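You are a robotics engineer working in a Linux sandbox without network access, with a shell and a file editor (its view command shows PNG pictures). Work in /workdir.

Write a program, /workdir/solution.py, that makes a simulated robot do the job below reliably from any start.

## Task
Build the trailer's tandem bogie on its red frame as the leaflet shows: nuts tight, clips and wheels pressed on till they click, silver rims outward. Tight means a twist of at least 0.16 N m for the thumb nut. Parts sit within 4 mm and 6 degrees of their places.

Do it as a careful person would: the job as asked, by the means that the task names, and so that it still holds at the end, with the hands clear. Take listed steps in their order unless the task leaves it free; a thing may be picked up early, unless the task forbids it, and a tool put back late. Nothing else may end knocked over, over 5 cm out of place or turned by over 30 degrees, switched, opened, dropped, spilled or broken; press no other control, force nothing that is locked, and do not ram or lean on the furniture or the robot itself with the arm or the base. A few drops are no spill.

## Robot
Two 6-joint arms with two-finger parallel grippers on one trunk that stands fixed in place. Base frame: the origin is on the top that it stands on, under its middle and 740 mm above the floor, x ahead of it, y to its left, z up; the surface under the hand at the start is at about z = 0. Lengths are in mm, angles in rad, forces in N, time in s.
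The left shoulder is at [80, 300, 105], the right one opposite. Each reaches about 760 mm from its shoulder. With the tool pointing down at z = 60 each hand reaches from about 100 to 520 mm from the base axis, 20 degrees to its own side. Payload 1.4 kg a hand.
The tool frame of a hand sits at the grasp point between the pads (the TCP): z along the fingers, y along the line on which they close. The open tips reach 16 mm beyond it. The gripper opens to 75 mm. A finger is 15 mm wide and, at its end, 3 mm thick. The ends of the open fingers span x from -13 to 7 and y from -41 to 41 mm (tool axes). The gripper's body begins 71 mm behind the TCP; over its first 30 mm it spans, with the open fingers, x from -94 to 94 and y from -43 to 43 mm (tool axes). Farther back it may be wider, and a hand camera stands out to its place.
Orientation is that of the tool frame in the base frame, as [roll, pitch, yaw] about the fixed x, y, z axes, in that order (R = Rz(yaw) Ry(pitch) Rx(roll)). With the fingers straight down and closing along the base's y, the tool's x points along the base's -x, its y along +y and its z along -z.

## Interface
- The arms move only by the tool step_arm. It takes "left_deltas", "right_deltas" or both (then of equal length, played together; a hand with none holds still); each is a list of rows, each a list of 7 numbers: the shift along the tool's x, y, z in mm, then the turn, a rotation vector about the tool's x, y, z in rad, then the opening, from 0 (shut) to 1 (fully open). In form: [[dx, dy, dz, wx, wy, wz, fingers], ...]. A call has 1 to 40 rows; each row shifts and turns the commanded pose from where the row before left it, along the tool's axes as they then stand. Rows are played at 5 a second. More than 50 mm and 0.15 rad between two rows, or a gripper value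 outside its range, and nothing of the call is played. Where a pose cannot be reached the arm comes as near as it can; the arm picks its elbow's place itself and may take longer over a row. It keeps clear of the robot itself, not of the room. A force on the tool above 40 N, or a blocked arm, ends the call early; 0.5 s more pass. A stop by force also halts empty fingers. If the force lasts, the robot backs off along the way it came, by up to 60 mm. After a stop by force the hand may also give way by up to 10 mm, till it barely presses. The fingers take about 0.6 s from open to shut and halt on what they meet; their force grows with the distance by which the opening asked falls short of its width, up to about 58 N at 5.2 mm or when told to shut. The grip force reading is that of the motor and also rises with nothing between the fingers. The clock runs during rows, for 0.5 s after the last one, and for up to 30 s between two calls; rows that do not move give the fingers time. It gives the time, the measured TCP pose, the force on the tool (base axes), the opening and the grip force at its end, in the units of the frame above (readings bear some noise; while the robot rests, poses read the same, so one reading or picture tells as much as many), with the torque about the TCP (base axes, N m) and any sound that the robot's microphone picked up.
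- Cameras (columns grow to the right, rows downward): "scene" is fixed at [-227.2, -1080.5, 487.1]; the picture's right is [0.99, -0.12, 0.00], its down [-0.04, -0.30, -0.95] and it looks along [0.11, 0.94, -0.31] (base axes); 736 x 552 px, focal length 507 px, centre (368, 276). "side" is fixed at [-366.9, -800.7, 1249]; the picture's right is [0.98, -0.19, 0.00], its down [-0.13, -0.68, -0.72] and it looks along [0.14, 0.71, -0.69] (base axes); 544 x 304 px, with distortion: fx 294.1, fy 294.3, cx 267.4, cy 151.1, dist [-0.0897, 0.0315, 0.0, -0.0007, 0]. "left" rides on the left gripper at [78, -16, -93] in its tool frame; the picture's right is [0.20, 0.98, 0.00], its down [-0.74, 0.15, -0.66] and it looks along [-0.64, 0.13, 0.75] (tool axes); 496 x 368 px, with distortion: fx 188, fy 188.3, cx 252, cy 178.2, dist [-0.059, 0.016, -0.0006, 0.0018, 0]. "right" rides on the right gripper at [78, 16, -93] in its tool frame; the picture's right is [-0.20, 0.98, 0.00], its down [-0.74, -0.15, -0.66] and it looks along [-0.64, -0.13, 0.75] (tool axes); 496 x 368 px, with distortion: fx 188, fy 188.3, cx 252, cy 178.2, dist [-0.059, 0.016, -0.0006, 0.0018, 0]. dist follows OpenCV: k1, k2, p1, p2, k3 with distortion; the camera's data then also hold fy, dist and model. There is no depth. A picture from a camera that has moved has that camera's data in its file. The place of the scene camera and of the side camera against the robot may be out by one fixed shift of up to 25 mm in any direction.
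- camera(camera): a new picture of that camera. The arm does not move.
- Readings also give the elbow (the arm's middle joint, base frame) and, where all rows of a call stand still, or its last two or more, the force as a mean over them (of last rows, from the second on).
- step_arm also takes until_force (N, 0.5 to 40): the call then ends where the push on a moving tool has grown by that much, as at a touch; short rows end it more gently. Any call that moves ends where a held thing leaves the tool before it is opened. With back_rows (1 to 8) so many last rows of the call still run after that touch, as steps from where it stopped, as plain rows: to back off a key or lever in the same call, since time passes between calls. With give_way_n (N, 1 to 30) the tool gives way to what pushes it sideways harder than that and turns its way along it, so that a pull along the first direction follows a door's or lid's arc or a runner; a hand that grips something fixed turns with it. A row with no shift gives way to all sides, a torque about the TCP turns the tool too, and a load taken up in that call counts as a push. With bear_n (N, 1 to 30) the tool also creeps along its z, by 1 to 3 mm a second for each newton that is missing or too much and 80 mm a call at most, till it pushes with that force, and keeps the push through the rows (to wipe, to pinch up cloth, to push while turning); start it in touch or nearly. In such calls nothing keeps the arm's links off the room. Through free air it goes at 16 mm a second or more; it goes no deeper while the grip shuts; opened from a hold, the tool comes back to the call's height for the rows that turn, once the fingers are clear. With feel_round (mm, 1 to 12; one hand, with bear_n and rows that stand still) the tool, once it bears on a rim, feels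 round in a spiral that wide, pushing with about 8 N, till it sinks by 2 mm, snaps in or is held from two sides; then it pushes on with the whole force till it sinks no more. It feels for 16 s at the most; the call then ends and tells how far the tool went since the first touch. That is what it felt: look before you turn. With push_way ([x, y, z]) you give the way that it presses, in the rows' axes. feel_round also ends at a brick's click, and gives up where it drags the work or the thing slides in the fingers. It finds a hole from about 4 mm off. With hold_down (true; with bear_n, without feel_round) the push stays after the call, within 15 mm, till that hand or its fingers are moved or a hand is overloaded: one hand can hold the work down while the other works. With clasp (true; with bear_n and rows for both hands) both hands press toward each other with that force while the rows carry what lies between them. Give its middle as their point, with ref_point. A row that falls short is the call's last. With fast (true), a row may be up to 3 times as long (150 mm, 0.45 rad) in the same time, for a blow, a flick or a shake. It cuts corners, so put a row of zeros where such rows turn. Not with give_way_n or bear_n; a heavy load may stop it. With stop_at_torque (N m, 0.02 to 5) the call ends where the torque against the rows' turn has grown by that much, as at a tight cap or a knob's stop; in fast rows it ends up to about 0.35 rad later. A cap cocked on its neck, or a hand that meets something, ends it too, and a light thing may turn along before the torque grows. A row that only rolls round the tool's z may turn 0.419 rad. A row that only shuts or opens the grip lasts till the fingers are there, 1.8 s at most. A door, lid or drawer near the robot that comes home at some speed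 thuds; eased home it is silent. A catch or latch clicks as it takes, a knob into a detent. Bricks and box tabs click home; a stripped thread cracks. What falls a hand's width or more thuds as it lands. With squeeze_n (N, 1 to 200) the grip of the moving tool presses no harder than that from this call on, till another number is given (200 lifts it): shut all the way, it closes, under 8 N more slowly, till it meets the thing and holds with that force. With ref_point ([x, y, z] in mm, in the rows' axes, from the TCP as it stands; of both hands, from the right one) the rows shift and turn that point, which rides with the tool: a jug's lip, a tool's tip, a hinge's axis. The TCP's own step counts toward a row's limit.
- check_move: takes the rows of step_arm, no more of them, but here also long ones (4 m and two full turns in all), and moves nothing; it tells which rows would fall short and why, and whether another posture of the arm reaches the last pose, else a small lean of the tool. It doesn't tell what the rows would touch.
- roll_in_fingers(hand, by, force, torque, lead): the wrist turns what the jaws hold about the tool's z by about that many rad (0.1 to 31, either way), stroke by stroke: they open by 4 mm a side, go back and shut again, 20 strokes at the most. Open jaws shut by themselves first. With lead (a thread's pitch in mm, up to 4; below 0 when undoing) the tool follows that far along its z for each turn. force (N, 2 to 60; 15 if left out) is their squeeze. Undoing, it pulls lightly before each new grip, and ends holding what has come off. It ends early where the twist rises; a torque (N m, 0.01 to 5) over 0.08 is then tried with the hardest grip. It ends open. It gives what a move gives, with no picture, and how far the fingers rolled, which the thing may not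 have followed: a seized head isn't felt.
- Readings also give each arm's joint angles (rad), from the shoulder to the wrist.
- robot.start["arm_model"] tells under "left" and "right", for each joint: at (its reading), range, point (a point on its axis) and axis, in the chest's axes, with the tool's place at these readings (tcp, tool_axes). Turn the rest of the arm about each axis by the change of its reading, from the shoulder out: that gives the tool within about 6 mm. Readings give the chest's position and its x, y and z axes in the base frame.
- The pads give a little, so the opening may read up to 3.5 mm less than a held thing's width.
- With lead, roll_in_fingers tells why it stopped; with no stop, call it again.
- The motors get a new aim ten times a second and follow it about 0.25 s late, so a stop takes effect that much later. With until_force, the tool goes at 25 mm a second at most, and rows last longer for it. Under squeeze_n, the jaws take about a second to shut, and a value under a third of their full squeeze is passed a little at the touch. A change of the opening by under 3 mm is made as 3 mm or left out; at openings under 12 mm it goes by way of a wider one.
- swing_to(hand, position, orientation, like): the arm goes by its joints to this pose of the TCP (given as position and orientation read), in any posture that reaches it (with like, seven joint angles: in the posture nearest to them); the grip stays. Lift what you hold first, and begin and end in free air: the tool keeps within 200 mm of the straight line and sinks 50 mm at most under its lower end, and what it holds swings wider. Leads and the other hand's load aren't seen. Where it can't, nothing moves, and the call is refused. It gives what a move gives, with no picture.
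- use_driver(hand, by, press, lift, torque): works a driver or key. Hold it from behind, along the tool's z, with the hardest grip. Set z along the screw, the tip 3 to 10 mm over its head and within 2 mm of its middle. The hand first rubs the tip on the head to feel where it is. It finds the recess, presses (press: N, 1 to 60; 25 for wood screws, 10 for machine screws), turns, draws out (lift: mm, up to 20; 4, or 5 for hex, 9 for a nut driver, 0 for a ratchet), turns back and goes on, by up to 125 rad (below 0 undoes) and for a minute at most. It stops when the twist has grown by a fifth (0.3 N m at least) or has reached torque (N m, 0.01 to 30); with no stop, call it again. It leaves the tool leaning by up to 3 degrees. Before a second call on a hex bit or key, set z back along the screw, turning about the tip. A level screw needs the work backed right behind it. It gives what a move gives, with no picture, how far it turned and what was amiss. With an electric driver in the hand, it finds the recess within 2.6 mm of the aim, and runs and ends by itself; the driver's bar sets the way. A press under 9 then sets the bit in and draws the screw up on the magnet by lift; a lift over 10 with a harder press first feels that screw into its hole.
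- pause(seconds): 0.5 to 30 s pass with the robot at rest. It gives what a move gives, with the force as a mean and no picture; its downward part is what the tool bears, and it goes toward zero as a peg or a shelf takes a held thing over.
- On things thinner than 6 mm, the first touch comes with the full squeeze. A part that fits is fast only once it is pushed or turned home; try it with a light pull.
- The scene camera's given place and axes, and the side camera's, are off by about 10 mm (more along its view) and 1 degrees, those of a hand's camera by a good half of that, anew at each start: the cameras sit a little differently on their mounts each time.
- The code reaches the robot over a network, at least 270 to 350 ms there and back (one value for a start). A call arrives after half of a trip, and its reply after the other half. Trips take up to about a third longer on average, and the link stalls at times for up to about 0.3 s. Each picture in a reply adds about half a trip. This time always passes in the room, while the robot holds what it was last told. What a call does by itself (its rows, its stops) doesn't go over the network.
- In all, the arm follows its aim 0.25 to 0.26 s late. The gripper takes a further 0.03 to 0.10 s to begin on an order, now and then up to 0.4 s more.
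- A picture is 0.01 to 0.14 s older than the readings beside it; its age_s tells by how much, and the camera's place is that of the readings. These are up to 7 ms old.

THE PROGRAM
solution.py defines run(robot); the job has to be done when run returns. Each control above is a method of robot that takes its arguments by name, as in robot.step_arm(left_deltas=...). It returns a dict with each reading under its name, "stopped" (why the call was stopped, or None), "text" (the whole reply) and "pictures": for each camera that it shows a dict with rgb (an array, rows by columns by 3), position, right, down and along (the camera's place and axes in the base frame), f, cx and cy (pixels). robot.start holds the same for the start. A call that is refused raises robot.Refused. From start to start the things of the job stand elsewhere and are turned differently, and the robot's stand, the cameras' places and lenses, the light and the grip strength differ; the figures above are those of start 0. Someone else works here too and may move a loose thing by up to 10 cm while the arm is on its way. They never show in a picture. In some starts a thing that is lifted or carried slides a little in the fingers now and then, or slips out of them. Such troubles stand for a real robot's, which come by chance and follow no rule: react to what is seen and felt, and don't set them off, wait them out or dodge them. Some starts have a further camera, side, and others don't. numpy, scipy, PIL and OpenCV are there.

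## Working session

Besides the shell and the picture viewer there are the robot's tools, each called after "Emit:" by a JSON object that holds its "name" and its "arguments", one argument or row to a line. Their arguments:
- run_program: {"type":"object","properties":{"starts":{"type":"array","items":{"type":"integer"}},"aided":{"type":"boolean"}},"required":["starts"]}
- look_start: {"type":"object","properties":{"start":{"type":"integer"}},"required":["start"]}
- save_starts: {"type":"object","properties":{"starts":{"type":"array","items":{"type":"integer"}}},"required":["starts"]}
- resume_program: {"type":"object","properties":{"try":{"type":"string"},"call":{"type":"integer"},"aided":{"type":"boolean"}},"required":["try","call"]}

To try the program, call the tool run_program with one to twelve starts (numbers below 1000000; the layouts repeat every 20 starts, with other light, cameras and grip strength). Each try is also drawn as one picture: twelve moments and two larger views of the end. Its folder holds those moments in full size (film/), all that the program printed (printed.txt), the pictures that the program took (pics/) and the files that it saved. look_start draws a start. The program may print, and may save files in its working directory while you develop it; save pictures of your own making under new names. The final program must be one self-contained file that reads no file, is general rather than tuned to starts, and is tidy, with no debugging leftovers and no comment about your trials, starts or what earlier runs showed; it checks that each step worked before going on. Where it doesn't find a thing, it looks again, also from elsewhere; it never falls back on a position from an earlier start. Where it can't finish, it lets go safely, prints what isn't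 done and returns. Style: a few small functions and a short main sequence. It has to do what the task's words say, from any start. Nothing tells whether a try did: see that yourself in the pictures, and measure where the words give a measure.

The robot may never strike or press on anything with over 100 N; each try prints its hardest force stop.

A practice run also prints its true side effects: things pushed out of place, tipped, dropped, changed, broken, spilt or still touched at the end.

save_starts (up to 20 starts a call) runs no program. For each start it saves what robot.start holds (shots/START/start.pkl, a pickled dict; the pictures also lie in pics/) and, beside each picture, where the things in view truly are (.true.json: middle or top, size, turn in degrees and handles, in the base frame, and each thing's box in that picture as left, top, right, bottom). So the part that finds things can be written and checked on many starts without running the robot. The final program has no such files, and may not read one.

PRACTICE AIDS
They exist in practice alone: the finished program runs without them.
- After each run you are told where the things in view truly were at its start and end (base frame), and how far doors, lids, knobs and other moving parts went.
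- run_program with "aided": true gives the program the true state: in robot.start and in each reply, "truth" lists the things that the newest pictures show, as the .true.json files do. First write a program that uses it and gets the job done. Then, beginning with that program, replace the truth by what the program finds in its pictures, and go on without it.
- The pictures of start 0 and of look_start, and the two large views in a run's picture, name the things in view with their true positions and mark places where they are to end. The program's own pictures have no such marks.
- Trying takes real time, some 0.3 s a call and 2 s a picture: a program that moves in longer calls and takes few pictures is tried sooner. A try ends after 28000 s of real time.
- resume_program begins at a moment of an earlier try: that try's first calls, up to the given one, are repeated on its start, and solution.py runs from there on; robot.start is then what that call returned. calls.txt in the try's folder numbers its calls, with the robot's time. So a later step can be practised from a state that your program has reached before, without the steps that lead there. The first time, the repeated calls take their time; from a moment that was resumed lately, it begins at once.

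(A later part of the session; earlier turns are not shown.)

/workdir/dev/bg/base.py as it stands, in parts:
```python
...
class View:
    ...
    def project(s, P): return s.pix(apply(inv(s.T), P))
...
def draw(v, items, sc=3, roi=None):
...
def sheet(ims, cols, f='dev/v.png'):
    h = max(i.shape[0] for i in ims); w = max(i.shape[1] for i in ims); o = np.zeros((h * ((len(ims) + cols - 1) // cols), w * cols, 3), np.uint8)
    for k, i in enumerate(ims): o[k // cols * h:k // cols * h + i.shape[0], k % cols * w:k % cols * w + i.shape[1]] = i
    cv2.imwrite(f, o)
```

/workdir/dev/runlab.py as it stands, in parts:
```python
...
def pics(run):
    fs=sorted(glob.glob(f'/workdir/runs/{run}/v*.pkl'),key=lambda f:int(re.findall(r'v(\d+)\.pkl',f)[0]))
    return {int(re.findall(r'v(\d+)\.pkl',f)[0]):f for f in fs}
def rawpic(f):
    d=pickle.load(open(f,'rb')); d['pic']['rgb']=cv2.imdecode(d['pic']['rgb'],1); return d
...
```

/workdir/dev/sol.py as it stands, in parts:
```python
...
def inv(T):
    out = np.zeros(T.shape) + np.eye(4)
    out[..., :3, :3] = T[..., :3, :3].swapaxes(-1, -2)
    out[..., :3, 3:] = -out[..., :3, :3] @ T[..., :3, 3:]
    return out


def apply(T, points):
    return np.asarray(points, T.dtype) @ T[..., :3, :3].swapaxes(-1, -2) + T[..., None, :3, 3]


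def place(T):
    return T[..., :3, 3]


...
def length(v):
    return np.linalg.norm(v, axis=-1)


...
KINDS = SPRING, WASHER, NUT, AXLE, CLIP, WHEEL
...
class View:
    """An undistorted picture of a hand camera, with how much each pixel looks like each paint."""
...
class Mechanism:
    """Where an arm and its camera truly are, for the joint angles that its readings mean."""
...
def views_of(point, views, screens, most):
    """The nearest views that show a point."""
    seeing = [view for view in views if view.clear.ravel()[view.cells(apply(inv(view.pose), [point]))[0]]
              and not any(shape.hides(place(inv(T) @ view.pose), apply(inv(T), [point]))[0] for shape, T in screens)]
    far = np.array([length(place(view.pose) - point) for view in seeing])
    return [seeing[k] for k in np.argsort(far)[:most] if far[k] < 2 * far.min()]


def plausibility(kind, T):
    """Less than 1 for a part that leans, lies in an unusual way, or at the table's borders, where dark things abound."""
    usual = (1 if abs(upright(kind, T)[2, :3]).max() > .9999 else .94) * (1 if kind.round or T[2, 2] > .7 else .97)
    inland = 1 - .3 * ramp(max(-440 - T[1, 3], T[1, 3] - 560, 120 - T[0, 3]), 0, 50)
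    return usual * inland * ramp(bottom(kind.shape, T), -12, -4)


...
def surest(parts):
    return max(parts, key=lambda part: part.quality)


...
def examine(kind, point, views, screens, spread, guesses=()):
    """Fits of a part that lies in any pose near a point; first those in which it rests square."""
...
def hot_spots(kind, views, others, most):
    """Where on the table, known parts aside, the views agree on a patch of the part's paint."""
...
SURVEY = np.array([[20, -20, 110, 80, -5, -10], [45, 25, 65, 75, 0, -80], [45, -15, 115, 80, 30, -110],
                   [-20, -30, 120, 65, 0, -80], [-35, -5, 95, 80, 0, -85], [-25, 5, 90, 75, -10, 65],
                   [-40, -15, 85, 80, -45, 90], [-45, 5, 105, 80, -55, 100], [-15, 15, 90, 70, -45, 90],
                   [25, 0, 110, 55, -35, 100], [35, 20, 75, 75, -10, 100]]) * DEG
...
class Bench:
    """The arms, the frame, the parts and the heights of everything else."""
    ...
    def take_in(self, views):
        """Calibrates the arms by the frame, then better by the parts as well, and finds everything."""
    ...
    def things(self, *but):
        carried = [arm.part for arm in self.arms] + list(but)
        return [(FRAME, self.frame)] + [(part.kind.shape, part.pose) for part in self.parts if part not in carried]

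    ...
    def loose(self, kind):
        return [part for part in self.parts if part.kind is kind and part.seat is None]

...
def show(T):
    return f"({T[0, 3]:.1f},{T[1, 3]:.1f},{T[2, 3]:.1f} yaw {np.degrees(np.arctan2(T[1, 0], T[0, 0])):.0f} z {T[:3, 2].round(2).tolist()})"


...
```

```bash
cd /workdir/dev; for s in 42 54; do echo -n "$s: "; grep TROUBLE ../runs/043_start$s/log.txt|cut -c1-70|tr '\n' ';'; echo; grep " settle" ../runs/043_start$s/log.txt | awk '{for(i=1;i<=NF;i++) if($i=="settle"){n++; if($(i+1)==5)f++; s+=$(i+1)}} END{print n, f/n, s/n}'; done
```

```text
42: [226] TROUBLE the thumb nut isn't where it was;[1018] TROUBLE the fingers met something;[1061] TROUBLE the arm fell short;
112 0.116071 1.91964
54: [374] TROUBLE the thumb nut isn't fast;
114 0.166667 1.86842
```

Emit:
{"name": "run_program", "arguments": {
  "starts": [48,51,40,45,62,74,68,49,43,46],
  "aided": true
}}

```text
start 48: the program ran to its end; ended at 2418 s after 1307 calls; force stops 0; side effects: none; picture: runs/044_start48/film.png
truly, at the start (base frame, mm): bogie frame middle [453.0, -30.0, 35.0], turned -4.0 degrees; leaf spring middle [434.0, 440.0, 11.0], turned 113.0 degrees; leaf spring middle [325.0, 386.0, 11.0], turned -169.0 degrees; axle middle [142.0, -73.0, 16.0], turned 158.0 degrees; axle middle [405.0, -302.0, 23.0], turned -99.0 degrees; thumb nut middle [620.0, 244.0, 6.0], turned -79.0 degrees; trailer wheel middle [321.0, 226.0, 50.0], turned -91.0 degrees; trailer wheel middle [217.0, -251.0, 50.0], turned -57.0 degrees; trailer wheel middle [321.0, 168.0, 50.0], turned -91.0 degrees; trailer wheel middle [248.0, -299.0, 50.0], turned -57.0 degrees; axle clip middle [401.0, 226.0, 7.0], turned 93.0 degrees; axle clip middle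 [421.0, -201.0, 7.0], turned 146.0 degrees; axle clip middle [450.0, 228.0, 17.0], turned 127.0 degrees; axle rest middle [381.0, -298.0, 13.0], turned -99.0 degrees; spring rest middle [430.0, 350.0, 12.0], turned -90.0 degrees; wheel cradle middle [321.0, 197.0, 11.0], turned -91.0 degrees
truly, at the end (base frame, mm): bogie frame middle [418.0, -31.0, 35.0], turned -5.0 degrees; leaf spring middle [452.0, -34.0, 51.0], turned -5.0 degrees; clamp washer middle [384.0, -28.0, 56.0], turned 153.0 degrees; leaf spring middle [384.0, -29.0, 51.0], turned 176.0 degrees; clamp washer middle [452.0, -33.0, 56.0], turned 164.0 degrees; axle middle [424.0, 21.0, 57.0], turned -4.0 degrees; axle middle [416.0, -83.0, 57.0], turned -4.0 degrees; thumb nut middle [452.0, -34.0, 65.0], turned -29.0 degrees; thumb nut middle [385.0, -28.0, 65.0], turned -77.0 degrees; trailer wheel middle [352.0, 26.0, 57.0], turned 86.0 degrees; trailer wheel middle [488.0, -89.0, 57.0], turned 86.0 degrees; trailer wheel middle [496.0, 16.0, 57.0], turned 86.0 degrees; trailer wheel middle [344.0, -78.0, 57.0], turned 86.0 degrees; axle clip middle [448.0, -85.0, 60.0], turned -7.0 degrees; axle clip middle [456.0, 18.0, 60.0], turned -3.0 degrees; axle clip middle [380.0, -81.0, 60.0], turned 176.0 degrees
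The bogie is built.
cpu 227 calls 1307 troubles 0

start 51: the program ran to its end; ended at 4455 s after 2403 calls; force stops 0; side effects: none; picture: runs/044_start51/film.png
truly, at the start (base frame, mm): bogie frame middle [462.0, 13.0, 35.0], turned -176.0 degrees; leaf spring middle [507.0, 404.0, 11.0], turned -149.0 degrees; clamp washer middle [488.0, 319.0, 14.0], turned 158.0 degrees; leaf spring middle [410.0, 313.0, 7.0], turned 28.0 degrees; axle middle [251.0, -30.0, 16.0], turned 59.0 degrees; axle middle [571.0, -269.0, 16.0], turned -81.0 degrees; thumb nut middle [349.0, 389.0, 6.0], turned -108.0 degrees; thumb nut middle [356.0, 212.0, 6.0], turned 12.0 degrees; trailer wheel middle [235.0, 216.0, 50.0], turned -90.0 degrees; trailer wheel middle [209.0, -157.0, 50.0], turned -102.0 degrees; trailer wheel middle [236.0, 158.0, 50.0], turned -90.0 degrees; trailer wheel middle [198.0, -213.0, 50.0], turned -102.0 degrees; axle clip middle [301.0, 496.0, 7.0], turned -175.0 degrees; axle clip middle [367.0, 143.0, 7.0], turned 167.0 degrees; axle clip middle [627.0, 355.0, 7.0], turned -51.0 degrees; peg board middle [480.0, 245.0, 8.0], turned -90.0 degrees
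truly, at the end (base frame, mm): bogie frame middle [426.0, 12.0, 35.0], turned -177.0 degrees; leaf spring middle [392.0, 10.0, 51.0], turned -177.0 degrees; leaf spring middle [460.0, 13.0, 51.0], turned -178.0 degrees; clamp washer middle [392.0, 10.0, 56.0], turned -161.0 degrees; axle middle [424.0, 64.0, 57.0], turned -177.0 degrees; axle middle [430.0, -41.0, 57.0], turned -177.0 degrees; thumb nut middle [392.0, 10.0, 65.0], turned 138.0 degrees; thumb nut middle [460.0, 13.0, 65.0], turned -63.0 degrees; trailer wheel middle [496.0, 67.0, 57.0], turned 93.0 degrees; trailer wheel middle [358.0, -44.0, 57.0], turned 93.0 degrees; trailer wheel middle [352.0, 60.0, 57.0], turned 93.0 degrees; trailer wheel middle [198.0, 36.0, 43.0], turned 61.0 degrees; axle clip middle [462.0, -39.0, 60.0], turned -177.0 degrees; axle clip middle [458.0, 65.0, 60.0], turned -177.0 degrees; wheel cradle middle [234.0, 185.0, 11.0], turned -91.0 degrees; model toolbox middle [285.0, -438.0, 16.0], turned -90.0 degrees
cpu 381 calls 2403 troubles 7

start 40: the program ran to its end; ended at 2013 s after 1083 calls; force stops 0; side effects: none; picture: runs/044_start40/film.png
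truly, at the start (base frame, mm): bogie frame middle [296.0, -6.0, 35.0], turned -89.0 degrees; leaf spring middle [484.0, 436.0, 11.0], turned 146.0 degrees; clamp washer middle [536.0, 302.0, 4.0], turned 71.0 degrees; leaf spring middle [263.0, 142.0, 11.0], turned 58.0 degrees; clamp washer middle [412.0, 546.0, 4.0], turned 48.0 degrees; axle middle [236.0, -311.0, 16.0], turned -2.0 degrees; axle middle [444.0, -175.0, 23.0], turned -95.0 degrees; thumb nut middle [477.0, 40.0, 6.0], turned -29.0 degrees; thumb nut middle [482.0, -54.0, 6.0], turned 23.0 degrees; trailer wheel middle [243.0, 324.0, 50.0], turned -96.0 degrees; trailer wheel middle [259.0, -117.0, 50.0], turned -105.0 degrees; trailer wheel middle [237.0, 267.0, 50.0], turned -96.0 degrees; trailer wheel middle [244.0, -173.0, 50.0], turned -105.0 degrees; axle clip middle [316.0, 315.0, 7.0], turned -34.0 degrees; axle clip middle [598.0, 330.0, 7.0], turned 138.0 degrees; axle clip middle [281.0, 453.0, 7.0], turned -55.0 degrees
truly, at the end (base frame, mm): bogie frame middle [307.0, 31.0, 35.0], turned -99.0 degrees; leaf spring middle [312.0, 65.0, 51.0], turned 80.0 degrees; clamp washer middle [302.0, -2.0, 56.0], turned -2.0 degrees; leaf spring middle [302.0, -2.0, 51.0], turned 81.0 degrees; axle middle [256.0, 42.0, 57.0], turned 81.0 degrees; axle middle [358.0, 25.0, 57.0], turned -99.0 degrees; thumb nut middle [312.0, 65.0, 65.0], turned 44.0 degrees; thumb nut middle [301.0, -2.0, 65.0], turned 30.0 degrees; trailer wheel middle [267.0, 113.0, 57.0], turned -8.0 degrees; trailer wheel middle [347.0, -46.0, 57.0], turned -9.0 degrees; trailer wheel middle [369.0, 96.0, 57.0], turned -9.0 degrees; trailer wheel middle [245.0, -30.0, 57.0], turned 171.0 degrees; axle clip middle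 [261.0, 74.0, 60.0], turned -100.0 degrees; axle clip middle [364.0, 56.0, 60.0], turned 82.0 degrees; axle clip middle [251.0, 6.0, 60.0], turned 83.0 degrees; axle clip middle [353.0, -10.0, 60.0], turned -99.0 degrees
The bogie is built.
cpu 201 calls 1083 troubles 2

start 45: the program ran to its end; ended at 1259 s after 414 calls; force stops 0; side effects: none; picture: runs/044_start45/film.png
truly, at the start (base frame, mm): bogie frame middle [401.0, 66.0, 35.0], turned -82.0 degrees; leaf spring middle [404.0, 571.0, 11.0], turned -178.0 degrees; leaf spring middle [253.0, 555.0, 7.0], turned 174.0 degrees; clamp washer middle [519.0, 197.0, 4.0], turned -149.0 degrees; axle middle [508.0, -227.0, 16.0], turned -174.0 degrees; axle middle [308.0, -56.0, 16.0], turned 170.0 degrees; thumb nut middle [425.0, 180.0, 6.0], turned 129.0 degrees; trailer wheel middle [318.0, 289.0, 50.0], turned -95.0 degrees; trailer wheel middle [278.0, -145.0, 50.0], turned -121.0 degrees; trailer wheel middle [313.0, 231.0, 50.0], turned -95.0 degrees; trailer wheel middle [249.0, -195.0, 50.0], turned -121.0 degrees; axle clip middle [367.0, 422.0, 7.0], turned -153.0 degrees; axle clip middle [406.0, 257.0, 7.0], turned 47.0 degrees; peg board middle [480.0, 295.0, 8.0], turned -90.0 degrees; wheel cradle middle [315.0, 260.0, 11.0], turned -95.0 degrees; model fire extinguisher middle [290.0, -335.0, 22.0], turned -90.0 degrees
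truly, at the end (base frame, mm): bogie frame middle [401.0, 66.0, 35.0], turned -82.0 degrees; leaf spring middle [397.0, 100.0, 51.0], turned 97.0 degrees; clamp washer middle [581.0, 464.0, 4.0], turned -99.0 degrees; leaf spring middle [253.0, 555.0, 7.0], turned 174.0 degrees; clamp washer middle [519.0, 197.0, 4.0], turned -149.0 degrees; axle middle [508.0, -227.0, 16.0], turned -174.0 degrees; axle middle [308.0, -56.0, 16.0], turned 170.0 degrees; thumb nut middle [425.0, 180.0, 6.0], turned 129.0 degrees; trailer wheel middle [318.0, 289.0, 50.0], turned -95.0 degrees; trailer wheel middle [278.0, -145.0, 50.0], turned -121.0 degrees; trailer wheel middle [313.0, 231.0, 50.0], turned -95.0 degrees; trailer wheel middle [249.0, -195.0, 50.0], turned -121.0 degrees; axle clip middle [406.0, 257.0, 7.0], turned 47.0 degrees; side panel middle [425.0, -421.0, 31.0], turned -89.0 degrees; side panel middle [458.0, -427.0, 31.0], turned -89.0 degrees; striped tailgate middle [489.0, -420.0, 31.0], turned -89.0 degrees
cpu 300 calls 414 troubles 17

start 62: the program ran to its end; ended at 2118 s after 1150 calls; force stops 0; side effects: none; picture: runs/044_start62/film.png
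truly, at the start (base frame, mm): bogie frame middle [191.0, -101.0, 35.0], turned 16.0 degrees; leaf spring middle [228.0, 308.0, 11.0], turned -19.0 degrees; clamp washer middle [318.0, 317.0, 4.0], turned 103.0 degrees; leaf spring middle [548.0, 223.0, 11.0], turned 125.0 degrees; clamp washer middle [358.0, 182.0, 4.0], turned -116.0 degrees; axle middle [362.0, -305.0, 23.0], turned -100.0 degrees; axle middle [357.0, -108.0, 16.0], turned 78.0 degrees; thumb nut middle [420.0, -134.0, 6.0], turned 89.0 degrees; thumb nut middle [286.0, 69.0, 6.0], turned 108.0 degrees; trailer wheel middle [173.0, 142.0, 50.0], turned -64.0 degrees; trailer wheel middle [238.0, -292.0, 50.0], turned -115.0 degrees; trailer wheel middle [198.0, 90.0, 50.0], turned -64.0 degrees; trailer wheel middle [214.0, -345.0, 50.0], turned -115.0 degrees; axle clip middle [420.0, 19.0, 7.0], turned -99.0 degrees; axle clip middle [465.0, 264.0, 7.0], turned -171.0 degrees; axle clip middle [489.0, 396.0, 7.0], turned -61.0 degrees
truly, at the end (base frame, mm): bogie frame middle [204.0, -104.0, 35.0], turned 18.0 degrees; leaf spring middle [236.0, -93.0, 51.0], turned -161.0 degrees; clamp washer middle [237.0, -93.0, 56.0], turned -140.0 degrees; leaf spring middle [172.0, -114.0, 51.0], turned -162.0 degrees; axle middle [190.0, -53.0, 57.0], turned 18.0 degrees; axle middle [223.0, -152.0, 57.0], turned 18.0 degrees; thumb nut middle [237.0, -93.0, 65.0], turned -34.0 degrees; thumb nut middle [172.0, -115.0, 65.0], turned 97.0 degrees; trailer wheel middle [121.0, -75.0, 57.0], turned 108.0 degrees; trailer wheel middle [258.0, -30.0, 57.0], turned -72.0 degrees; trailer wheel middle [154.0, -175.0, 57.0], turned 108.0 degrees; trailer wheel middle [291.0, -130.0, 57.0], turned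 125.0 degrees; axle clip middle [188.0, -163.0, 60.0], turned -161.0 degrees; axle clip middle [156.0, -64.0, 60.0], turned -162.0 degrees; axle clip middle [220.0, -43.0, 60.0], turned 18.0 degrees; axle clip middle [253.0, -142.0, 60.0], turned -160.0 degrees
The bogie is built.
cpu 211 calls 1150 troubles 2

start 74: the program ran to its end; ended at 2277 s after 1236 calls; force stops 0; side effects: none; picture: runs/044_start74/film.png
truly, at the start (base frame, mm): bogie frame middle [198.0, -22.0, 35.0], turned 178.0 degrees; leaf spring middle [324.0, 462.0, 11.0], turned 177.0 degrees; clamp washer middle [425.0, 161.0, 8.0], turned -85.0 degrees; leaf spring middle [506.0, 360.0, 13.0], turned 82.0 degrees; axle middle [348.0, 2.0, 16.0], turned -85.0 degrees; axle middle [393.0, -308.0, 16.0], turned -36.0 degrees; thumb nut middle [321.0, 180.0, 6.0], turned 71.0 degrees; trailer wheel middle [256.0, 312.0, 50.0], turned -117.0 degrees; trailer wheel middle [345.0, -151.0, 50.0], turned -74.0 degrees; trailer wheel middle [230.0, 260.0, 50.0], turned -117.0 degrees; trailer wheel middle [361.0, -206.0, 50.0], turned -74.0 degrees; axle clip middle [465.0, 482.0, 7.0], turned -89.0 degrees; axle clip middle [352.0, 294.0, 7.0], turned -39.0 degrees; axle clip middle [489.0, 275.0, 17.0], turned 88.0 degrees; axle clip middle [572.0, 330.0, 7.0], turned 41.0 degrees; spring rest middle [422.0, 397.0, 12.0], turned -86.0 degrees
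truly, at the end (base frame, mm): bogie frame middle [198.0, -22.0, 35.0], turned 178.0 degrees; leaf spring middle [164.0, -20.0, 51.0], turned -1.0 degrees; clamp washer middle [232.0, -22.0, 56.0], turned 162.0 degrees; leaf spring middle [232.0, -22.0, 51.0], turned -2.0 degrees; axle middle [201.0, 31.0, 57.0], turned -2.0 degrees; axle middle [199.0, -73.0, 57.0], turned -2.0 degrees; thumb nut middle [232.0, -23.0, 65.0], turned -102.0 degrees; thumb nut middle [164.0, -21.0, 65.0], turned -119.0 degrees; trailer wheel middle [127.0, -71.0, 57.0], turned -92.0 degrees; trailer wheel middle [271.0, -75.0, 57.0], turned -92.0 degrees; trailer wheel middle [129.0, 33.0, 57.0], turned -92.0 degrees; trailer wheel middle [273.0, 29.0, 57.0], turned -92.0 degrees; axle clip middle [166.0, 32.0, 60.0], turned 178.0 degrees; axle clip middle [230.0, -74.0, 60.0], turned 178.0 degrees; axle clip middle [234.0, 30.0, 60.0], turned 179.0 degrees; axle clip middle [163.0, -72.0, 60.0], turned 178.0 degrees
The bogie is built.
cpu 237 calls 1236 troubles 2

start 68: the program ran to its end; ended at 2766 s after 1510 calls; force stops 0; side effects: none; picture: runs/044_start68/film.png
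truly, at the start (base frame, mm): bogie frame middle [453.0, -30.0, 35.0], turned -4.0 degrees; leaf spring middle [434.0, 440.0, 11.0], turned 113.0 degrees; leaf spring middle [325.0, 386.0, 11.0], turned -169.0 degrees; axle middle [142.0, -73.0, 16.0], turned 158.0 degrees; axle middle [405.0, -302.0, 23.0], turned -99.0 degrees; thumb nut middle [620.0, 244.0, 6.0], turned -79.0 degrees; thumb nut middle [501.0, 237.0, 16.0], turned -126.0 degrees; trailer wheel middle [321.0, 226.0, 50.0], turned -91.0 degrees; trailer wheel middle [217.0, -251.0, 50.0], turned -57.0 degrees; trailer wheel middle [321.0, 168.0, 50.0], turned -91.0 degrees; trailer wheel middle [248.0, -299.0, 50.0], turned -57.0 degrees; axle clip middle [296.0, 33.0, 7.0], turned -16.0 degrees; axle clip middle [401.0, 226.0, 7.0], turned 93.0 degrees; axle clip middle [421.0, -201.0, 7.0], turned 146.0 degrees; axle clip middle [450.0, 228.0, 17.0], turned 127.0 degrees; axle rest middle [381.0, -298.0, 13.0], turned -99.0 degrees
truly, at the end (base frame, mm): bogie frame middle [418.0, -30.0, 35.0], turned -5.0 degrees; leaf spring middle [452.0, -34.0, 51.0], turned -5.0 degrees; clamp washer middle [452.0, -34.0, 56.0], turned -61.0 degrees; leaf spring middle [385.0, -28.0, 51.0], turned 175.0 degrees; clamp washer middle [384.0, -27.0, 56.0], turned -10.0 degrees; axle middle [421.0, 21.0, 57.0], turned 175.0 degrees; axle middle [416.0, -83.0, 57.0], turned -5.0 degrees; thumb nut middle [452.0, -33.0, 65.0], turned -19.0 degrees; thumb nut middle [384.0, -27.0, 65.0], turned -77.0 degrees; trailer wheel middle [350.0, 27.0, 57.0], turned 85.0 degrees; trailer wheel middle [487.0, -89.0, 57.0], turned 85.0 degrees; trailer wheel middle [493.0, 15.0, 57.0], turned 85.0 degrees; trailer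 wheel middle [344.0, -77.0, 57.0], turned 85.0 degrees; axle clip middle [447.0, -86.0, 60.0], turned -5.0 degrees; axle clip middle [457.0, 18.0, 60.0], turned -5.0 degrees; axle clip middle [380.0, -80.0, 60.0], turned 175.0 degrees
The bogie is built.
cpu 254 calls 1510 troubles 8

start 49: the program ran to its end; ended at 2104 s after 1151 calls; force stops 0; side effects: none; picture: runs/044_start49/film.png
truly, at the start (base frame, mm): bogie frame middle [254.0, -120.0, 35.0], turned 80.0 degrees; leaf spring middle [287.0, 301.0, 11.0], turned -105.0 degrees; clamp washer middle [530.0, -97.0, 4.0], turned 117.0 degrees; leaf spring middle [546.0, 118.0, 7.0], turned 170.0 degrees; clamp washer middle [406.0, 183.0, 4.0], turned 145.0 degrees; axle middle [432.0, -283.0, 23.0], turned -69.0 degrees; axle middle [477.0, -266.0, 23.0], turned -69.0 degrees; thumb nut middle [293.0, 28.0, 6.0], turned -37.0 degrees; thumb nut middle [565.0, 229.0, 6.0], turned -138.0 degrees; trailer wheel middle [284.0, 194.0, 50.0], turned -107.0 degrees; trailer wheel middle [294.0, -292.0, 50.0], turned -87.0 degrees; trailer wheel middle [268.0, 139.0, 50.0], turned -107.0 degrees; trailer wheel middle [297.0, -350.0, 50.0], turned -87.0 degrees; axle clip middle [468.0, 213.0, 17.0], turned 47.0 degrees; axle clip middle [359.0, 54.0, 7.0], turned 114.0 degrees; axle clip middle [408.0, 224.0, 7.0], turned 154.0 degrees
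truly, at the end (base frame, mm): bogie frame middle [255.0, -120.0, 35.0], turned 80.0 degrees; leaf spring middle [261.0, -87.0, 51.0], turned -100.0 degrees; leaf spring middle [249.0, -154.0, 51.0], turned 80.0 degrees; clamp washer middle [260.0, -87.0, 56.0], turned -80.0 degrees; axle middle [305.0, -130.0, 57.0], turned 80.0 degrees; axle middle [203.0, -113.0, 57.0], turned -100.0 degrees; thumb nut middle [249.0, -153.0, 65.0], turned -58.0 degrees; thumb nut middle [260.0, -86.0, 65.0], turned 101.0 degrees; trailer wheel middle [318.0, -60.0, 57.0], turned 170.0 degrees; trailer wheel middle [293.0, -201.0, 57.0], turned 170.0 degrees; trailer wheel middle [215.0, -42.0, 57.0], turned 81.0 degrees; trailer wheel middle [191.0, -184.0, 57.0], turned -10.0 degrees; axle clip middle [210.0, -78.0, 60.0], turned -100.0 degrees; axle clip middle [300.0, -163.0, 60.0], turned -100.0 degrees; axle clip middle [198.0, -145.0, 60.0], turned 80.0 degrees; axle clip middle [312.0, -95.0, 60.0], turned -101.0 degrees
The bogie is built.
cpu 209 calls 1151 troubles 1

start 43: the program ran to its end; ended at 1363 s after 707 calls; force stops 0; side effects: none; picture: runs/044_start43/film.png
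truly, at the start (base frame, mm): bogie frame middle [362.0, -78.0, 35.0], turned -87.0 degrees; leaf spring middle [528.0, 354.0, 11.0], turned 107.0 degrees; clamp washer middle [474.0, 18.0, 4.0], turned -28.0 degrees; leaf spring middle [392.0, 384.0, 11.0], turned 127.0 degrees; clamp washer middle [523.0, -15.0, 4.0], turned 42.0 degrees; axle middle [553.0, -423.0, 16.0], turned 46.0 degrees; axle middle [370.0, -215.0, 16.0], turned 3.0 degrees; thumb nut middle [178.0, 190.0, 6.0], turned -55.0 degrees; thumb nut middle [231.0, 183.0, 6.0], turned -34.0 degrees; trailer wheel middle [366.0, 183.0, 50.0], turned -95.0 degrees; trailer wheel middle [230.0, -287.0, 50.0], turned -79.0 degrees; trailer wheel middle [361.0, 125.0, 50.0], turned -95.0 degrees; trailer wheel middle [240.0, -344.0, 50.0], turned -79.0 degrees; axle clip middle [271.0, 30.0, 7.0], turned -120.0 degrees; axle clip middle [552.0, 213.0, 7.0], turned -22.0 degrees; axle clip middle [559.0, 281.0, 7.0], turned -99.0 degrees
truly, at the end (base frame, mm): bogie frame middle [362.0, -78.0, 35.0], turned -87.0 degrees; leaf spring middle [364.0, -112.0, 51.0], turned -87.0 degrees; clamp washer middle [474.0, 18.0, 4.0], turned -28.0 degrees; leaf spring middle [352.0, -80.0, 24.0], turned -71.0 degrees; clamp washer middle [523.0, -15.0, 4.0], turned 42.0 degrees; axle middle [553.0, -423.0, 16.0], turned 46.0 degrees; axle middle [370.0, -215.0, 16.0], turned 3.0 degrees; thumb nut middle [178.0, 190.0, 6.0], turned -55.0 degrees; thumb nut middle [231.0, 183.0, 6.0], turned -34.0 degrees; trailer wheel middle [366.0, 183.0, 50.0], turned -95.0 degrees; trailer wheel middle [230.0, -287.0, 50.0], turned -79.0 degrees; trailer wheel middle [361.0, 125.0, 50.0], turned -95.0 degrees; trailer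 wheel middle [240.0, -344.0, 50.0], turned -79.0 degrees; axle clip middle [271.0, 30.0, 7.0], turned -120.0 degrees; axle clip middle [552.0, 213.0, 7.0], turned -22.0 degrees; axle clip middle [422.0, 50.0, 7.0], turned 84.0 degrees
cpu 278 calls 707 troubles 17

start 46: the program ran to its end; ended at 1937 s after 1077 calls; force stops 0; side effects: none; picture: runs/044_start46/film.png
truly, at the start (base frame, mm): bogie frame middle [241.0, -81.0, 35.0], turned 119.0 degrees; leaf spring middle [639.0, 328.0, 15.0], turned 83.0 degrees; clamp washer middle [441.0, 5.0, 4.0], turned -55.0 degrees; leaf spring middle [463.0, 96.0, 20.0], turned -48.0 degrees; clamp washer middle [602.0, 224.0, 4.0], turned 79.0 degrees; axle middle [435.0, -324.0, 23.0], turned -101.0 degrees; axle middle [482.0, -333.0, 23.0], turned -101.0 degrees; thumb nut middle [403.0, 323.0, 6.0], turned 139.0 degrees; thumb nut middle [277.0, 71.0, 6.0], turned -49.0 degrees; trailer wheel middle [280.0, 207.0, 50.0], turned -64.0 degrees; trailer wheel middle [264.0, -287.0, 50.0], turned -91.0 degrees; trailer wheel middle [305.0, 155.0, 50.0], turned -64.0 degrees; trailer wheel middle [263.0, -345.0, 50.0], turned -91.0 degrees; axle clip middle [348.0, 393.0, 7.0], turned -159.0 degrees; axle clip middle [396.0, 69.0, 7.0], turned 102.0 degrees; axle clip middle [370.0, -243.0, 7.0], turned -114.0 degrees
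truly, at the end (base frame, mm): bogie frame middle [241.0, -81.0, 35.0], turned 119.0 degrees; leaf spring middle [257.0, -111.0, 51.0], turned 118.0 degrees; leaf spring middle [225.0, -51.0, 51.0], turned 119.0 degrees; axle middle [287.0, -58.0, 57.0], turned -62.0 degrees; axle middle [197.0, -108.0, 57.0], turned 119.0 degrees; thumb nut middle [225.0, -52.0, 65.0], turned 71.0 degrees; thumb nut middle [258.0, -111.0, 65.0], turned -74.0 degrees; trailer wheel middle [253.0, 6.0, 57.0], turned -152.0 degrees; trailer wheel middle [321.0, -121.0, 57.0], turned -154.0 degrees; trailer wheel middle [162.0, -45.0, 57.0], turned 29.0 degrees; trailer wheel middle [231.0, -171.0, 57.0], turned 31.0 degrees; axle clip middle [212.0, -136.0, 60.0], turned 117.0 degrees; axle clip middle [271.0, -26.0, 60.0], turned 118.0 degrees; axle clip middle [303.0, -86.0, 60.0], turned -61.0 degrees; yellow plug middle [100.0, 572.0, 6.0], turned -90.0 degrees; blue plug middle [190.0, 572.0, 6.0], turned -90.0 degrees
The bogie is built.
cpu 204 calls 1077 troubles 0
```

```bash
cd /workdir/dev; for s in 48 51 40 45 62 74 68 49 43 46; do echo -n "$s: "; grep TROUBLE ../runs/044_start$s/log.txt|cut -c1-60|sed 's/TROUBLE //'|tr '\n' ';'; echo; done; cat lg.sh
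```

```text
48: 
51: [142] the fingers met something;[155] the fingers met something;[170] stopped in row 6 (left hand): the held thing l;[1076] the clip has moved;[1185] the fingers met something;[1307] the clip isn't fast;[1616] the frame may have moved;
40: [94] the leaf spring has moved;[99] the leaf spring isn't where it was;
45: [87] the leaf spring isn't where it was;[107] the leaf spring isn't where it was;[131] the leaf spring isn't where it was;[148] the leaf spring isn't where it was;[167] the leaf spring has moved;[187] the fingers met something;[194] the leaf spring isn't where it was;[235] the fingers met something;[260] the fingers met something;[270] the leaf spring isn't where it was;[286] the leaf spring isn't where it was;[317] the leaf spring isn't where it was;[351] the grip on the leaf spring is wrong;[358] the leaf spring isn't where it was;[385] the fingers met something;[391] the leaf spring isn't where it was;[412] the leaf spring has moved;
62: [160] stopped in row 5 (right hand): the held thing ;[1046] the arm fell short;
74: [816] the arm fell short;[858] the clip isn't fast;
68: [716] the axle has moved;[735] the grip on the axle is wrong;[750] the grip on the axle is wrong;[957] the clip isn't fast;[1109] the frame may have moved;[1149] the clip isn't fast;[1180] the frame may have moved;[1205] the frame may have moved;
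49: [104] the fingers met something;
43: [54] the leaf spring has moved;[59] the leaf spring isn't where it was;[287] the frame may have moved;[293] the leaf spring isn't on its seat;[299] the leaf spring isn't where it was;[448] the frame may have moved;[517] the frame may have moved;[523] the leaf spring isn't on its seat;[529] the leaf spring isn't where it was;[542] the leaf spring isn't where it was;[568] the fingers met something;[586] the fingers met something;[613] the fingers met something;[624] the leaf spring isn't where it was;[634] no leaf spring is to be seen;[698] the fingers met something;[706] the leaf spring isn't where it was;
46: 
#!/bin/sh
# lg.sh run start from to [level2]
awk -v a=$3 -v b=$4 -v l=${5:-1} '{n=$1; gsub(/[^0-9]/,"",n); d=gsub(/\./,".",$1); if (n+0>=a && n+0<=b && d<l) print}' /workdir/runs/$1_start$2/log.txt | grep -v " frame 0\.[5678]\|checkpoint\|TEXT head pan, tilt: [^|]*$\|TEXT stops so far[^|]*$\|TEXT head pan, tilt: [^|]*| stops so far[^|]*$" | sed 's/  */ /g; s/\[ /[/g; s/; the commanded pose is now the measured one//' | cut -c1-${W:-190}
```

```bash
cd /workdir/dev; W=190 ./lg.sh 044 45 0 140 | head -90
```

```text
[47] calibrated 20 [array([0.5, 0.7, 1.1, 2.1, -0.8, -4.8]), array([0.2, 0.4, -0.6, 2.2, -1.2, -1.1])]
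[47] calibrated 20 [array([0.4, 0.5, 1.4, 2. , -0.7, -4.9]), array([0.1, -0. , 0. , 1.9, -1.3, -1. ])]
[47] calibrated 20 [array([0.5, 0.3, 1.5, 2. , -0.7, -4.9]), array([0.2, -0.1, 0.3, 1.7, -1.4, -1.1])]
[47] pair (255.8,-169.2,46.4 yaw -31 z [-0.51, -0.86, 0.0]) 0.6
[47] pair (301.1,262.7,43.6 yaw 177 z [0.05, 1.0, -0.0]) 0.53
[47] shine 3.87 0 (270.4,-144.5,50.0 yaw -31 z [-0.51, -0.86, 0.0])
[47] shine 1.29 0 (241.2,-193.9,50.0 yaw -31 z [-0.51, -0.86, 0.0])
[47] shine 1.65 0 (299.5,234.1,50.0 yaw 177 z [0.05, 1.0, -0.0])
[47] shine 0.4 0 (302.6,291.4,50.0 yaw 177 z [0.05, 1.0, -0.0])
[47] calibrated 44 [array([0.6, 0.2, 1.5, 2.1, -0.7, -4.7]), array([0.1, -0.1, 0.1, 1.9, -1.4, -1. ])]
[47] calibrated 44 [array([0.6, 0.1, 1.6, 2. , -0.7, -4.7]), array([0.2, -0.2, 0.1, 1.9, -1.4, -0.9])]
[47] pair (255.5,-169.3,46.2 yaw -30 z [-0.5, -0.87, 0.0]) 0.61
[47] pair (300.4,263.7,44.0 yaw 177 z [0.06, 1.0, -0.0]) 0.52
[47] shine 3.84 0 (269.8,-144.5,50.0 yaw -30 z [-0.5, -0.87, 0.0])
[47] shine 1.28 0 (241.1,-194.2,50.0 yaw -30 z [-0.5, -0.87, 0.0])
[47] shine 1.68 0 (298.8,235.0,50.0 yaw 177 z [0.06, 1.0, -0.0])
[47] shine 0.4 0 (302.1,292.3,50.0 yaw 177 z [0.06, 1.0, -0.0])
[47] found wheel (269.8,-144.5,50.0 yaw -30 z [-0.5, -0.87, 0.0]) 0.71 3.84
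[47] found wheel (241.1,-194.2,50.0 yaw -30 z [-0.5, -0.87, 0.0]) 0.71 1.28
[47] found wheel (298.8,235.0,50.0 yaw 177 z [0.06, 1.0, -0.0]) 0.62 1.68
[47] found wheel (302.1,292.3,50.0 yaw 177 z [0.06, 1.0, -0.0]) 0.62 0.4
[47] found axle (501.4,-223.8,16.5 yaw -84 z [-0.99, -0.1, 0.0]) 0.67 0
[47] found axle (297.6,-55.0,15.6 yaw 81 z [0.99, -0.16, -0.0]) 0.63 0
[47] found leaf spring (392.1,576.3,3.6 yaw -123 z [1.0, 0.07, 0.0]) 0.51 0
[47] found clip (173.5,80.2,6.0 yaw -25 z [0.0, 0.0, 1.0]) 0.67 0
[47] found clip (142.0,349.1,4.0 yaw -158 z [0.0, 0.0, 1.0]) 0.64 0
[47] found clip (392.8,261.2,5.6 yaw -136 z [0.0, -0.0, 1.0]) 0.57 0
[47] found clip (351.4,424.9,4.7 yaw 30 z [0.0, 0.0, 1.0]) 0.51 0
[47] found thumb nut (126.5,218.8,4.1 yaw 16 z [0.0, 0.0, 1.0]) 0.72 0
[47] found thumb nut (412.1,184.4,5.2 yaw 106 z [-0.0, -0.0, 1.0]) 0.64 0
[47] found washer (507.5,202.3,2.9 yaw -128 z [-0.0, -0.0, 1.0]) 0.56 0
[47] found washer (467.2,-363.1,13.2 yaw -117 z [-0.89, 0.46, 0.0]) 0.51 0
[47] found leaf spring (431.2,-417.4,7.0 yaw 0 z [0.0, 0.0, 1.0]) 0.44 0
[47] site 0.0 0.0 [0. 0. 0.]
[47] choose leaf spring [[35.6, 35.2], [60.0, 60.0]] stops 222 [0. 0.] 0 1
[51] inspect leaf spring left (386.0,576.8,9.3 yaw 3 z [-0.0, -0.0, 1.0]) 0.59 [-6.1 0.5 5.7]
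[51] choose leaf spring [[12.9, 12.9], [60.0, 60.0]] stops 0 [0. 0.] 0 1
[51] route 28 36.0
[54] hover leaf spring 0.45 [-0.4 0.4 -0.7] [-0.4 0.2 -0. ] (386.4,569.9,16.1 yaw -87 z [-0.03, 0.64, -0.77])
[60] gripped -0.1 13.0 [-0. 0. -0.1]
[61] route 0 26.0
[65] load 0.65 [1.5 0. -1.5] [0. 0.2 0.1] 13.0
[78] led in leaf spring 1 0 6.5 [-0. -0. 0.5] [0.8, -2.8, 0.2] (379.7,103.1,64.1 yaw -171 z [0.64, 0.1, -0.76])
[82] SEATED leaf spring 1 (0.47, [-0.0, -0.0, 1.0]) (0.39, [-0.0, -0.0, 6.0])
[82] choose leaf spring [[60.0]] stops 222 [0.] 0 0
[82] slanted 105.9 Grip(width=np.float64(21.5), mounts=False, slant=np.float64(0.7853981633974483))
[87] inspect leaf spring right (421.9,-425.6,25.5 yaw -42 z [1.0, 0.01, -0.0]) 0.39 [-9.3 -8.2 18.5]
[87] TROUBLE the leaf spring isn't where it was
[88] route 33 64.0
[91] route 42 103.0
[96] route 34 62.0
[98] searched leaf spring [('(467.7,-407.6,4.8 yaw 84 z [1.0, -0.0, -0.0])', np.float64(0.41))]
[98] choose leaf spring [[60.0]] stops 222 [0.] 0 0
[98] slanted inf Grip(width=np.float64(19.0), mounts=False, slant=np.float64(-0.7853981633974483))
[102] inspect leaf spring right (461.6,-420.2,7.0 yaw 1 z [-0.0, 0.0, 1.0]) 0.48 [-6.1 -12.7 2.2]
[102] choose leaf spring [[60.0]] stops 222 [0.] 0 0
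[102] slanted inf Grip(width=np.float64(19.0), mounts=False, slant=np.float64(-0.7853981633974483))
[104] route 25 86.0
[107] inspect leaf spring right (459.0,-428.2,31.9 yaw 1 z [0.43, 0.1, -0.9]) 0.4 [-2.5 -8. 25. ]
[107] TROUBLE the leaf spring isn't where it was
[108] route 46 112.0
[111] route 32 46.0
[118] searched leaf spring [('(389.7,-410.6,40.5 yaw -179 z [0.12, 0.05, 0.99])', np.float64(0.37))]
[118] choose leaf spring [[60.0]] stops 222 [0.] 0 0
[118] slanted 18.5 Grip(width=np.float64(21.5), mounts=False, slant=np.float64(0.5235987755982988))
[119] route 13 17.0
[121] route 42 40.0
[124] inspect leaf spring right (397.4,-432.0,25.5 yaw 60 z [1.0, 0.01, -0.0]) 0.43 [7.7 -21.5 -15. ]
[124] choose leaf spring [[60.0]] stops 222 [0.] 0 0
[124] slanted 120.8 Grip(width=np.float64(21.5), mounts=False, slant=np.float64(0.7853981633974483))
[125] route 40 54.0
[128] route 33 66.0
[131] inspect leaf spring right (392.3,-434.3,32.7 yaw -179 z [-0.0, -0.0, 1.0]) 0.41 [-5.2 -2.3 7.2]
[131] TROUBLE the leaf spring isn't where it was
[132] route 45 94.0
[136] route 37 138.0
```

```bash
cd /workdir/dev; cat ctest.py; cat runlab.py | head -40; cat debug.py | head -80
```

```text
from runlab import *
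sol.log=lambda *a,**k:None
half=int(sys.argv[1]); runs=[r for r in sorted(os.listdir('/workdir/runs')) if r[:3] in sys.argv[2:] or r in sys.argv[2:]][half::2]
for run in runs:
    D=[rawpic(f) for f in list(pics(run).values())[:2*len(SURVEY)]]; arms={s:Mechanism(s) for s in('left','right')}; A=list(arms.values())
    for a in A: a.part=None
    V=[View(arms[d['side']],d['pic'],d['q'],d['opening']) for d in D]
    truth=[]
    for d in D:
        for t in d['truth'] or []:
            if not any(t['name']==u['name'] and length(np.array(t['centre'])-u['centre'])<3 for u in truth): truth.append(t)
    b=Bench.__new__(Bench); b.arms=A; t0=time.time(); b.take_in(V)
    pickle.dump(([(a.errors,a.mount) for a in A],b.frame),open(f'/workdir/runs/{run}/cal2.pkl','wb'))
    out=[]
    for k in KINDS:
        T=[np.array(t['centre']) for t in truth if t['name']==TN[k.name]]; ok=[p for p in b.loose(k) if min(length(np.array(T)-place(p.pose)))<22]
        out.append(f"{k.name[:4]} {len(ok)}/{len(b.loose(k))} q{min([p.quality for p in ok],default=0):.2f}")
    print(run,round(time.time()-t0),'s',' '.join(out),flush=True)
from lab import *
import os,re
def pics(run):
    fs=sorted(glob.glob(f'/workdir/runs/{run}/v*.pkl'),key=lambda f:int(re.findall(r'v(\d+)\.pkl',f)[0]))
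    return {int(re.findall(r'v(\d+)\.pkl',f)[0]):f for f in fs}
def rawpic(f):
    d=pickle.load(open(f,'rb')); d['pic']['rgb']=cv2.imdecode(d['pic']['rgb'],1); return d
def view(run,call):
    d=rawpic(pics(run)[call]); a=Mechanism(d['side']); a.adjust(d['errors']); a.mount=d['mount']; a.wood=list(d['wood'])
    v=View(a,d['pic'],d['q'],d['opening']); v.d=d; K={k.name:k for k in KINDS}
    v.things=[] if d['state'] is None else [(FRAME,d['state'][0])]+[(K[n].shape,T) for n,T,_ in d['state'][1]]
    v.load=[(K[d['held'][0]].shape,a.tool(v.q)@d['held'][1])] if d['held'] else []
    return v
def view2(run,c):
    v=view(run,c); f=f'/workdir/runs/{run}/cal2.pkl'
    if os.path.exists(f):
        old=v.pose; e,m=pickle.load(open(f,'rb'))[0][v.arm.side=='right']; v.arm.adjust(e); v.arm.mount=m; v.develop()
        v.things=[(s,v.pose@inv(old)@T) for s,T in v.things]
    return v
def rsurvey(run):
    D=[rawpic(f) for f in list(pics(run).values())[:2*len(SURVEY)]]; arms={s:Mechanism(s) for s in('left','right')}; A=list(arms.values())
    V=[View(arms[d['side']],d['pic'],d['q'],d['opening']) for d in D]; f=f'/workdir/runs/{run}/cal.pkl'
    if not os.path.exists(f):
        F=calibrate(A,V); pickle.dump(([(a.errors,a.mount) for a in A],F),open(f,'wb'))
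    cal,F=pickle.load(open(f,'rb'))
    for a,(e,m) in zip(A,cal): a.adjust(e); a.mount=m
    for v in V: v.develop()
    truth=[]
    for d in D:
        for t in d['truth'] or []:
            if not any(t['name']==u['name'] and length(np.array(t['centre'])-u['centre'])<3 for u in truth): truth.append(t)
    return A,V,F,truth
if __name__=='__main__':
    run=[r for r in sorted(os.listdir('/workdir/runs')) if r.startswith(sys.argv[1])][0]; ims=[]; P=pics(run)
    for a in sys.argv[2:]:
        c=min(P,key=lambda k:abs(k-int(a.split(':')[0]))); v=view(run,c)
        im=draw(v,[] if ':n' in a else v.things+v.load,sc=2 if ':z' in a else 1,roi=(272,204,272,190) if ':z' in a else None,gam=.7)
        cv2.putText(im,str(c),(5,15),0,.5,(0,255,255)); ims.append(im)
    sheet(ims,2 if len(ims)<5 else 3)


import resource, os, pickle, time, json, traceback
np.set_printoptions(precision=1, suppress=True, linewidth=200)
LEVEL = 1
CALLS = [0]
LOGFILE = [None]
PICS = [0]
CONFIG = json.load(open("/workdir/dev/config.json"))


def log(*a, level=1):
    a = [np.round(x, 2).tolist() if isinstance(x, (list, float)) and x and not isinstance(x, list) else x for x in a]
    if LOGFILE[0] is not None:
        print(f"[{CALLS[0]}]" + "." * (level - 1), *a, file=LOGFILE[0], flush=True)
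    elif level <= LEVEL:
        print(*a)


def show(T):
    return f"({T[0, 3]:.1f},{T[1, 3]:.1f},{T[2, 3]:.1f} yaw {np.degrees(np.arctan2(T[1, 0], T[0, 0])):.0f} z {T[:3, 2].round(2).tolist()})"


def keep_picture(arm, reply):
    pic = dict(reply["pictures"][arm.side]); pic["rgb"] = cv2.imencode(".png", np.ascontiguousarray(pic["rgb"]))[1]
    b = BENCH[0]
    state = None if b is None else (b.frame, [(p.kind.name, p.pose, p.seat) for p in b.parts if p is not arm.part])
    pickle.dump(dict(call=CALLS[0], side=arm.side, pic=pic, q=arm.q, opening=arm.opening, errors=arm.errors, mount=arm.mount, wood=arm.wood[-30:],
                     held=(arm.part.kind.name, arm.held) if arm.part else None, state=state, truth=reply.get("truth")), open(f"v{CALLS[0]}.pkl", "wb"))


class Counting:
    def __init__(self, robot):
        self.robot, self.start, self.Refused = robot, robot.start, robot.Refused

    def __getattr__(self, name):
        def call(**kw):
            CALLS[0] += 1
            r = getattr(self.robot, name)(**kw)
            ex = [l for l in r["text"].split("\n") if l.strip() and not l.startswith(("left_", "right_", "t:", "chest", "head pan", "stops so far")) and "joints allow" not in l]
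            if ex and name != "camera" or r.get("heard"): log("TEXT", " | ".join(ex)[:220])
            CLOCK[0] = r.get("t", CLOCK[0])
            return r
        return call


BENCH = [None]
CLOCK = [0]
TROUBLES = [0]


def troubled():
    TROUBLES[0] += 1
    if TROUBLES[0] > CONFIG.get("troubles", 1e9): raise KeyboardInterrupt


class Saver(pickle.Pickler):
    def persistent_id(self, o):
        if isinstance(o, Counting): return "robot"
        if isinstance(o, Kind): return "K" + o.name
        if isinstance(o, Shape): return "S" + next(k.name for k in KINDS if k.shape is o)
        if isinstance(o, type) and o in (Bench, Arm, Part, Grip): return "C" + o.__name__
        if isinstance(o, Grip): return ("G", float(o.width), bool(o.mounts), float(o.slant))


def load_state(f, robot):
    class Loader(pickle.Unpickler):
        def persistent_load(self, i):
            if i == "robot": return robot
            if i[0] == "G": return Grip(*i[1:])
            if i[0] == "C": return globals()[i[1:]]
            k = next(k for k in KINDS if k.name == i[1:])
            return k if i[0] == "K" else k.shape
    return Loader(open(f, "rb")).load()


def checkpoint(bench, kind):
    BENCH[0] = bench
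    log("checkpoint", kind.name, f"cpu {time.process_time():.0f} t {CLOCK[0]:.0f} at {time.strftime('%H:%M')} rss {resource.getrusage(0).ru_maxrss // 1024}")
    Saver(open(f"s{CALLS[0]}.pkl", "wb")).dump(bench)
```

```bash
cd /workdir/dev; cat > t45.py <<'EOF'
from runlab import *
sol.log=lambda *a,**k:None
run=sys.argv[1]; P=np.array(eval(sys.argv[2]),float); kind=[k for k in KINDS if k.name==sys.argv[3]][0]
D=[rawpic(f) for f in list(pics(run).values())[:2*len(SURVEY)]]; arms={s:Mechanism(s) for s in('left','right')}; A=list(arms.values())
for a in A: a.part=None
V=[View(arms[d['side']],d['pic'],d['q'],d['opening']) for d in D]
b=Bench.__new__(Bench); b.arms=A; b.take_in(V)
print([(p.kind.name,show(p.pose),round(p.quality,2)) for p in b.loose(kind)])
others=b.things(*b.loose(kind))
H=hot_spots(kind,V,others,30); print(H[:,:2].round().tolist())
screens=[(s,T) for s,T in others if s.radius>40]
see=views_of(P,V,screens,6); print(len(see),[round(length(place(v.pose)-P)) for v in see])
ex=examine(kind,P,see,screens,12)
for p in ex: print(show(p.pose),round(p.quality,2),round(plausibility(kind,p.pose),2))
ims=[]
for v in see[:6]:
    c=v.project(apply(inv(v.pose),[P]))[0] if hasattr(v,'project') else None
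    ims.append(draw(v,[(kind.shape,surest(ex).pose)],sc=1,gam=.7))
sheet(ims,3)
EOF
OMP_NUM_THREADS=1 python t45.py 044_start45 "[241,560,7]" "leaf spring"
```

```text
[('leaf spring', '(392.1,576.3,3.6 yaw -123 z [1.0, 0.07, 0.0])', np.float64(0.51)), ('leaf spring', '(431.2,-417.4,7.0 yaw 0 z [0.0, 0.0, 1.0])', np.float64(0.44))]
[[378.0, 576.0], [242.0, 552.0], [286.0, -492.0], [246.0, -164.0], [286.0, -452.0], [82.0, -220.0], [74.0, 224.0], [530.0, -356.0], [82.0, -368.0], [294.0, 264.0], [366.0, -468.0], [82.0, -280.0], [302.0, 84.0], [538.0, -484.0], [458.0, -392.0], [478.0, 96.0], [462.0, -484.0], [74.0, 336.0], [598.0, 172.0], [326.0, 16.0], [362.0, -380.0], [282.0, -336.0], [590.0, -40.0], [478.0, -180.0], [682.0, 636.0], [298.0, -560.0], [582.0, 636.0], [50.0, 0.0], [486.0, 636.0], [438.0, 636.0]]
4 [266, 344, 379, 425]
(241.7,557.4,10.7 yaw -9 z [0.0, 0.0, 1.0]) 0.37 1.0
(236.5,558.1,4.9 yaw -75 z [-1.0, 0.1, 0.0]) 0.55 0.97
(241.5,556.9,2.9 yaw -7 z [-0.0, 0.0, -1.0]) 0.18 0.42
(236.5,558.7,2.2 yaw -5 z [-0.64, 0.11, 0.76]) 0.0 0.0
(237.4,558.1,4.6 yaw 159 z [-0.99, 0.08, -0.13]) 0.36 0.68
(239.3,557.1,0.1 yaw -5 z [-0.28, -0.07, -0.96]) 0.0 0.0
(238.1,558.5,3.3 yaw -16 z [-0.92, 0.02, -0.39]) 0.0 0.0
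(237.3,558.1,4.6 yaw 159 z [-0.99, 0.08, -0.12]) 0.36 0.69
```

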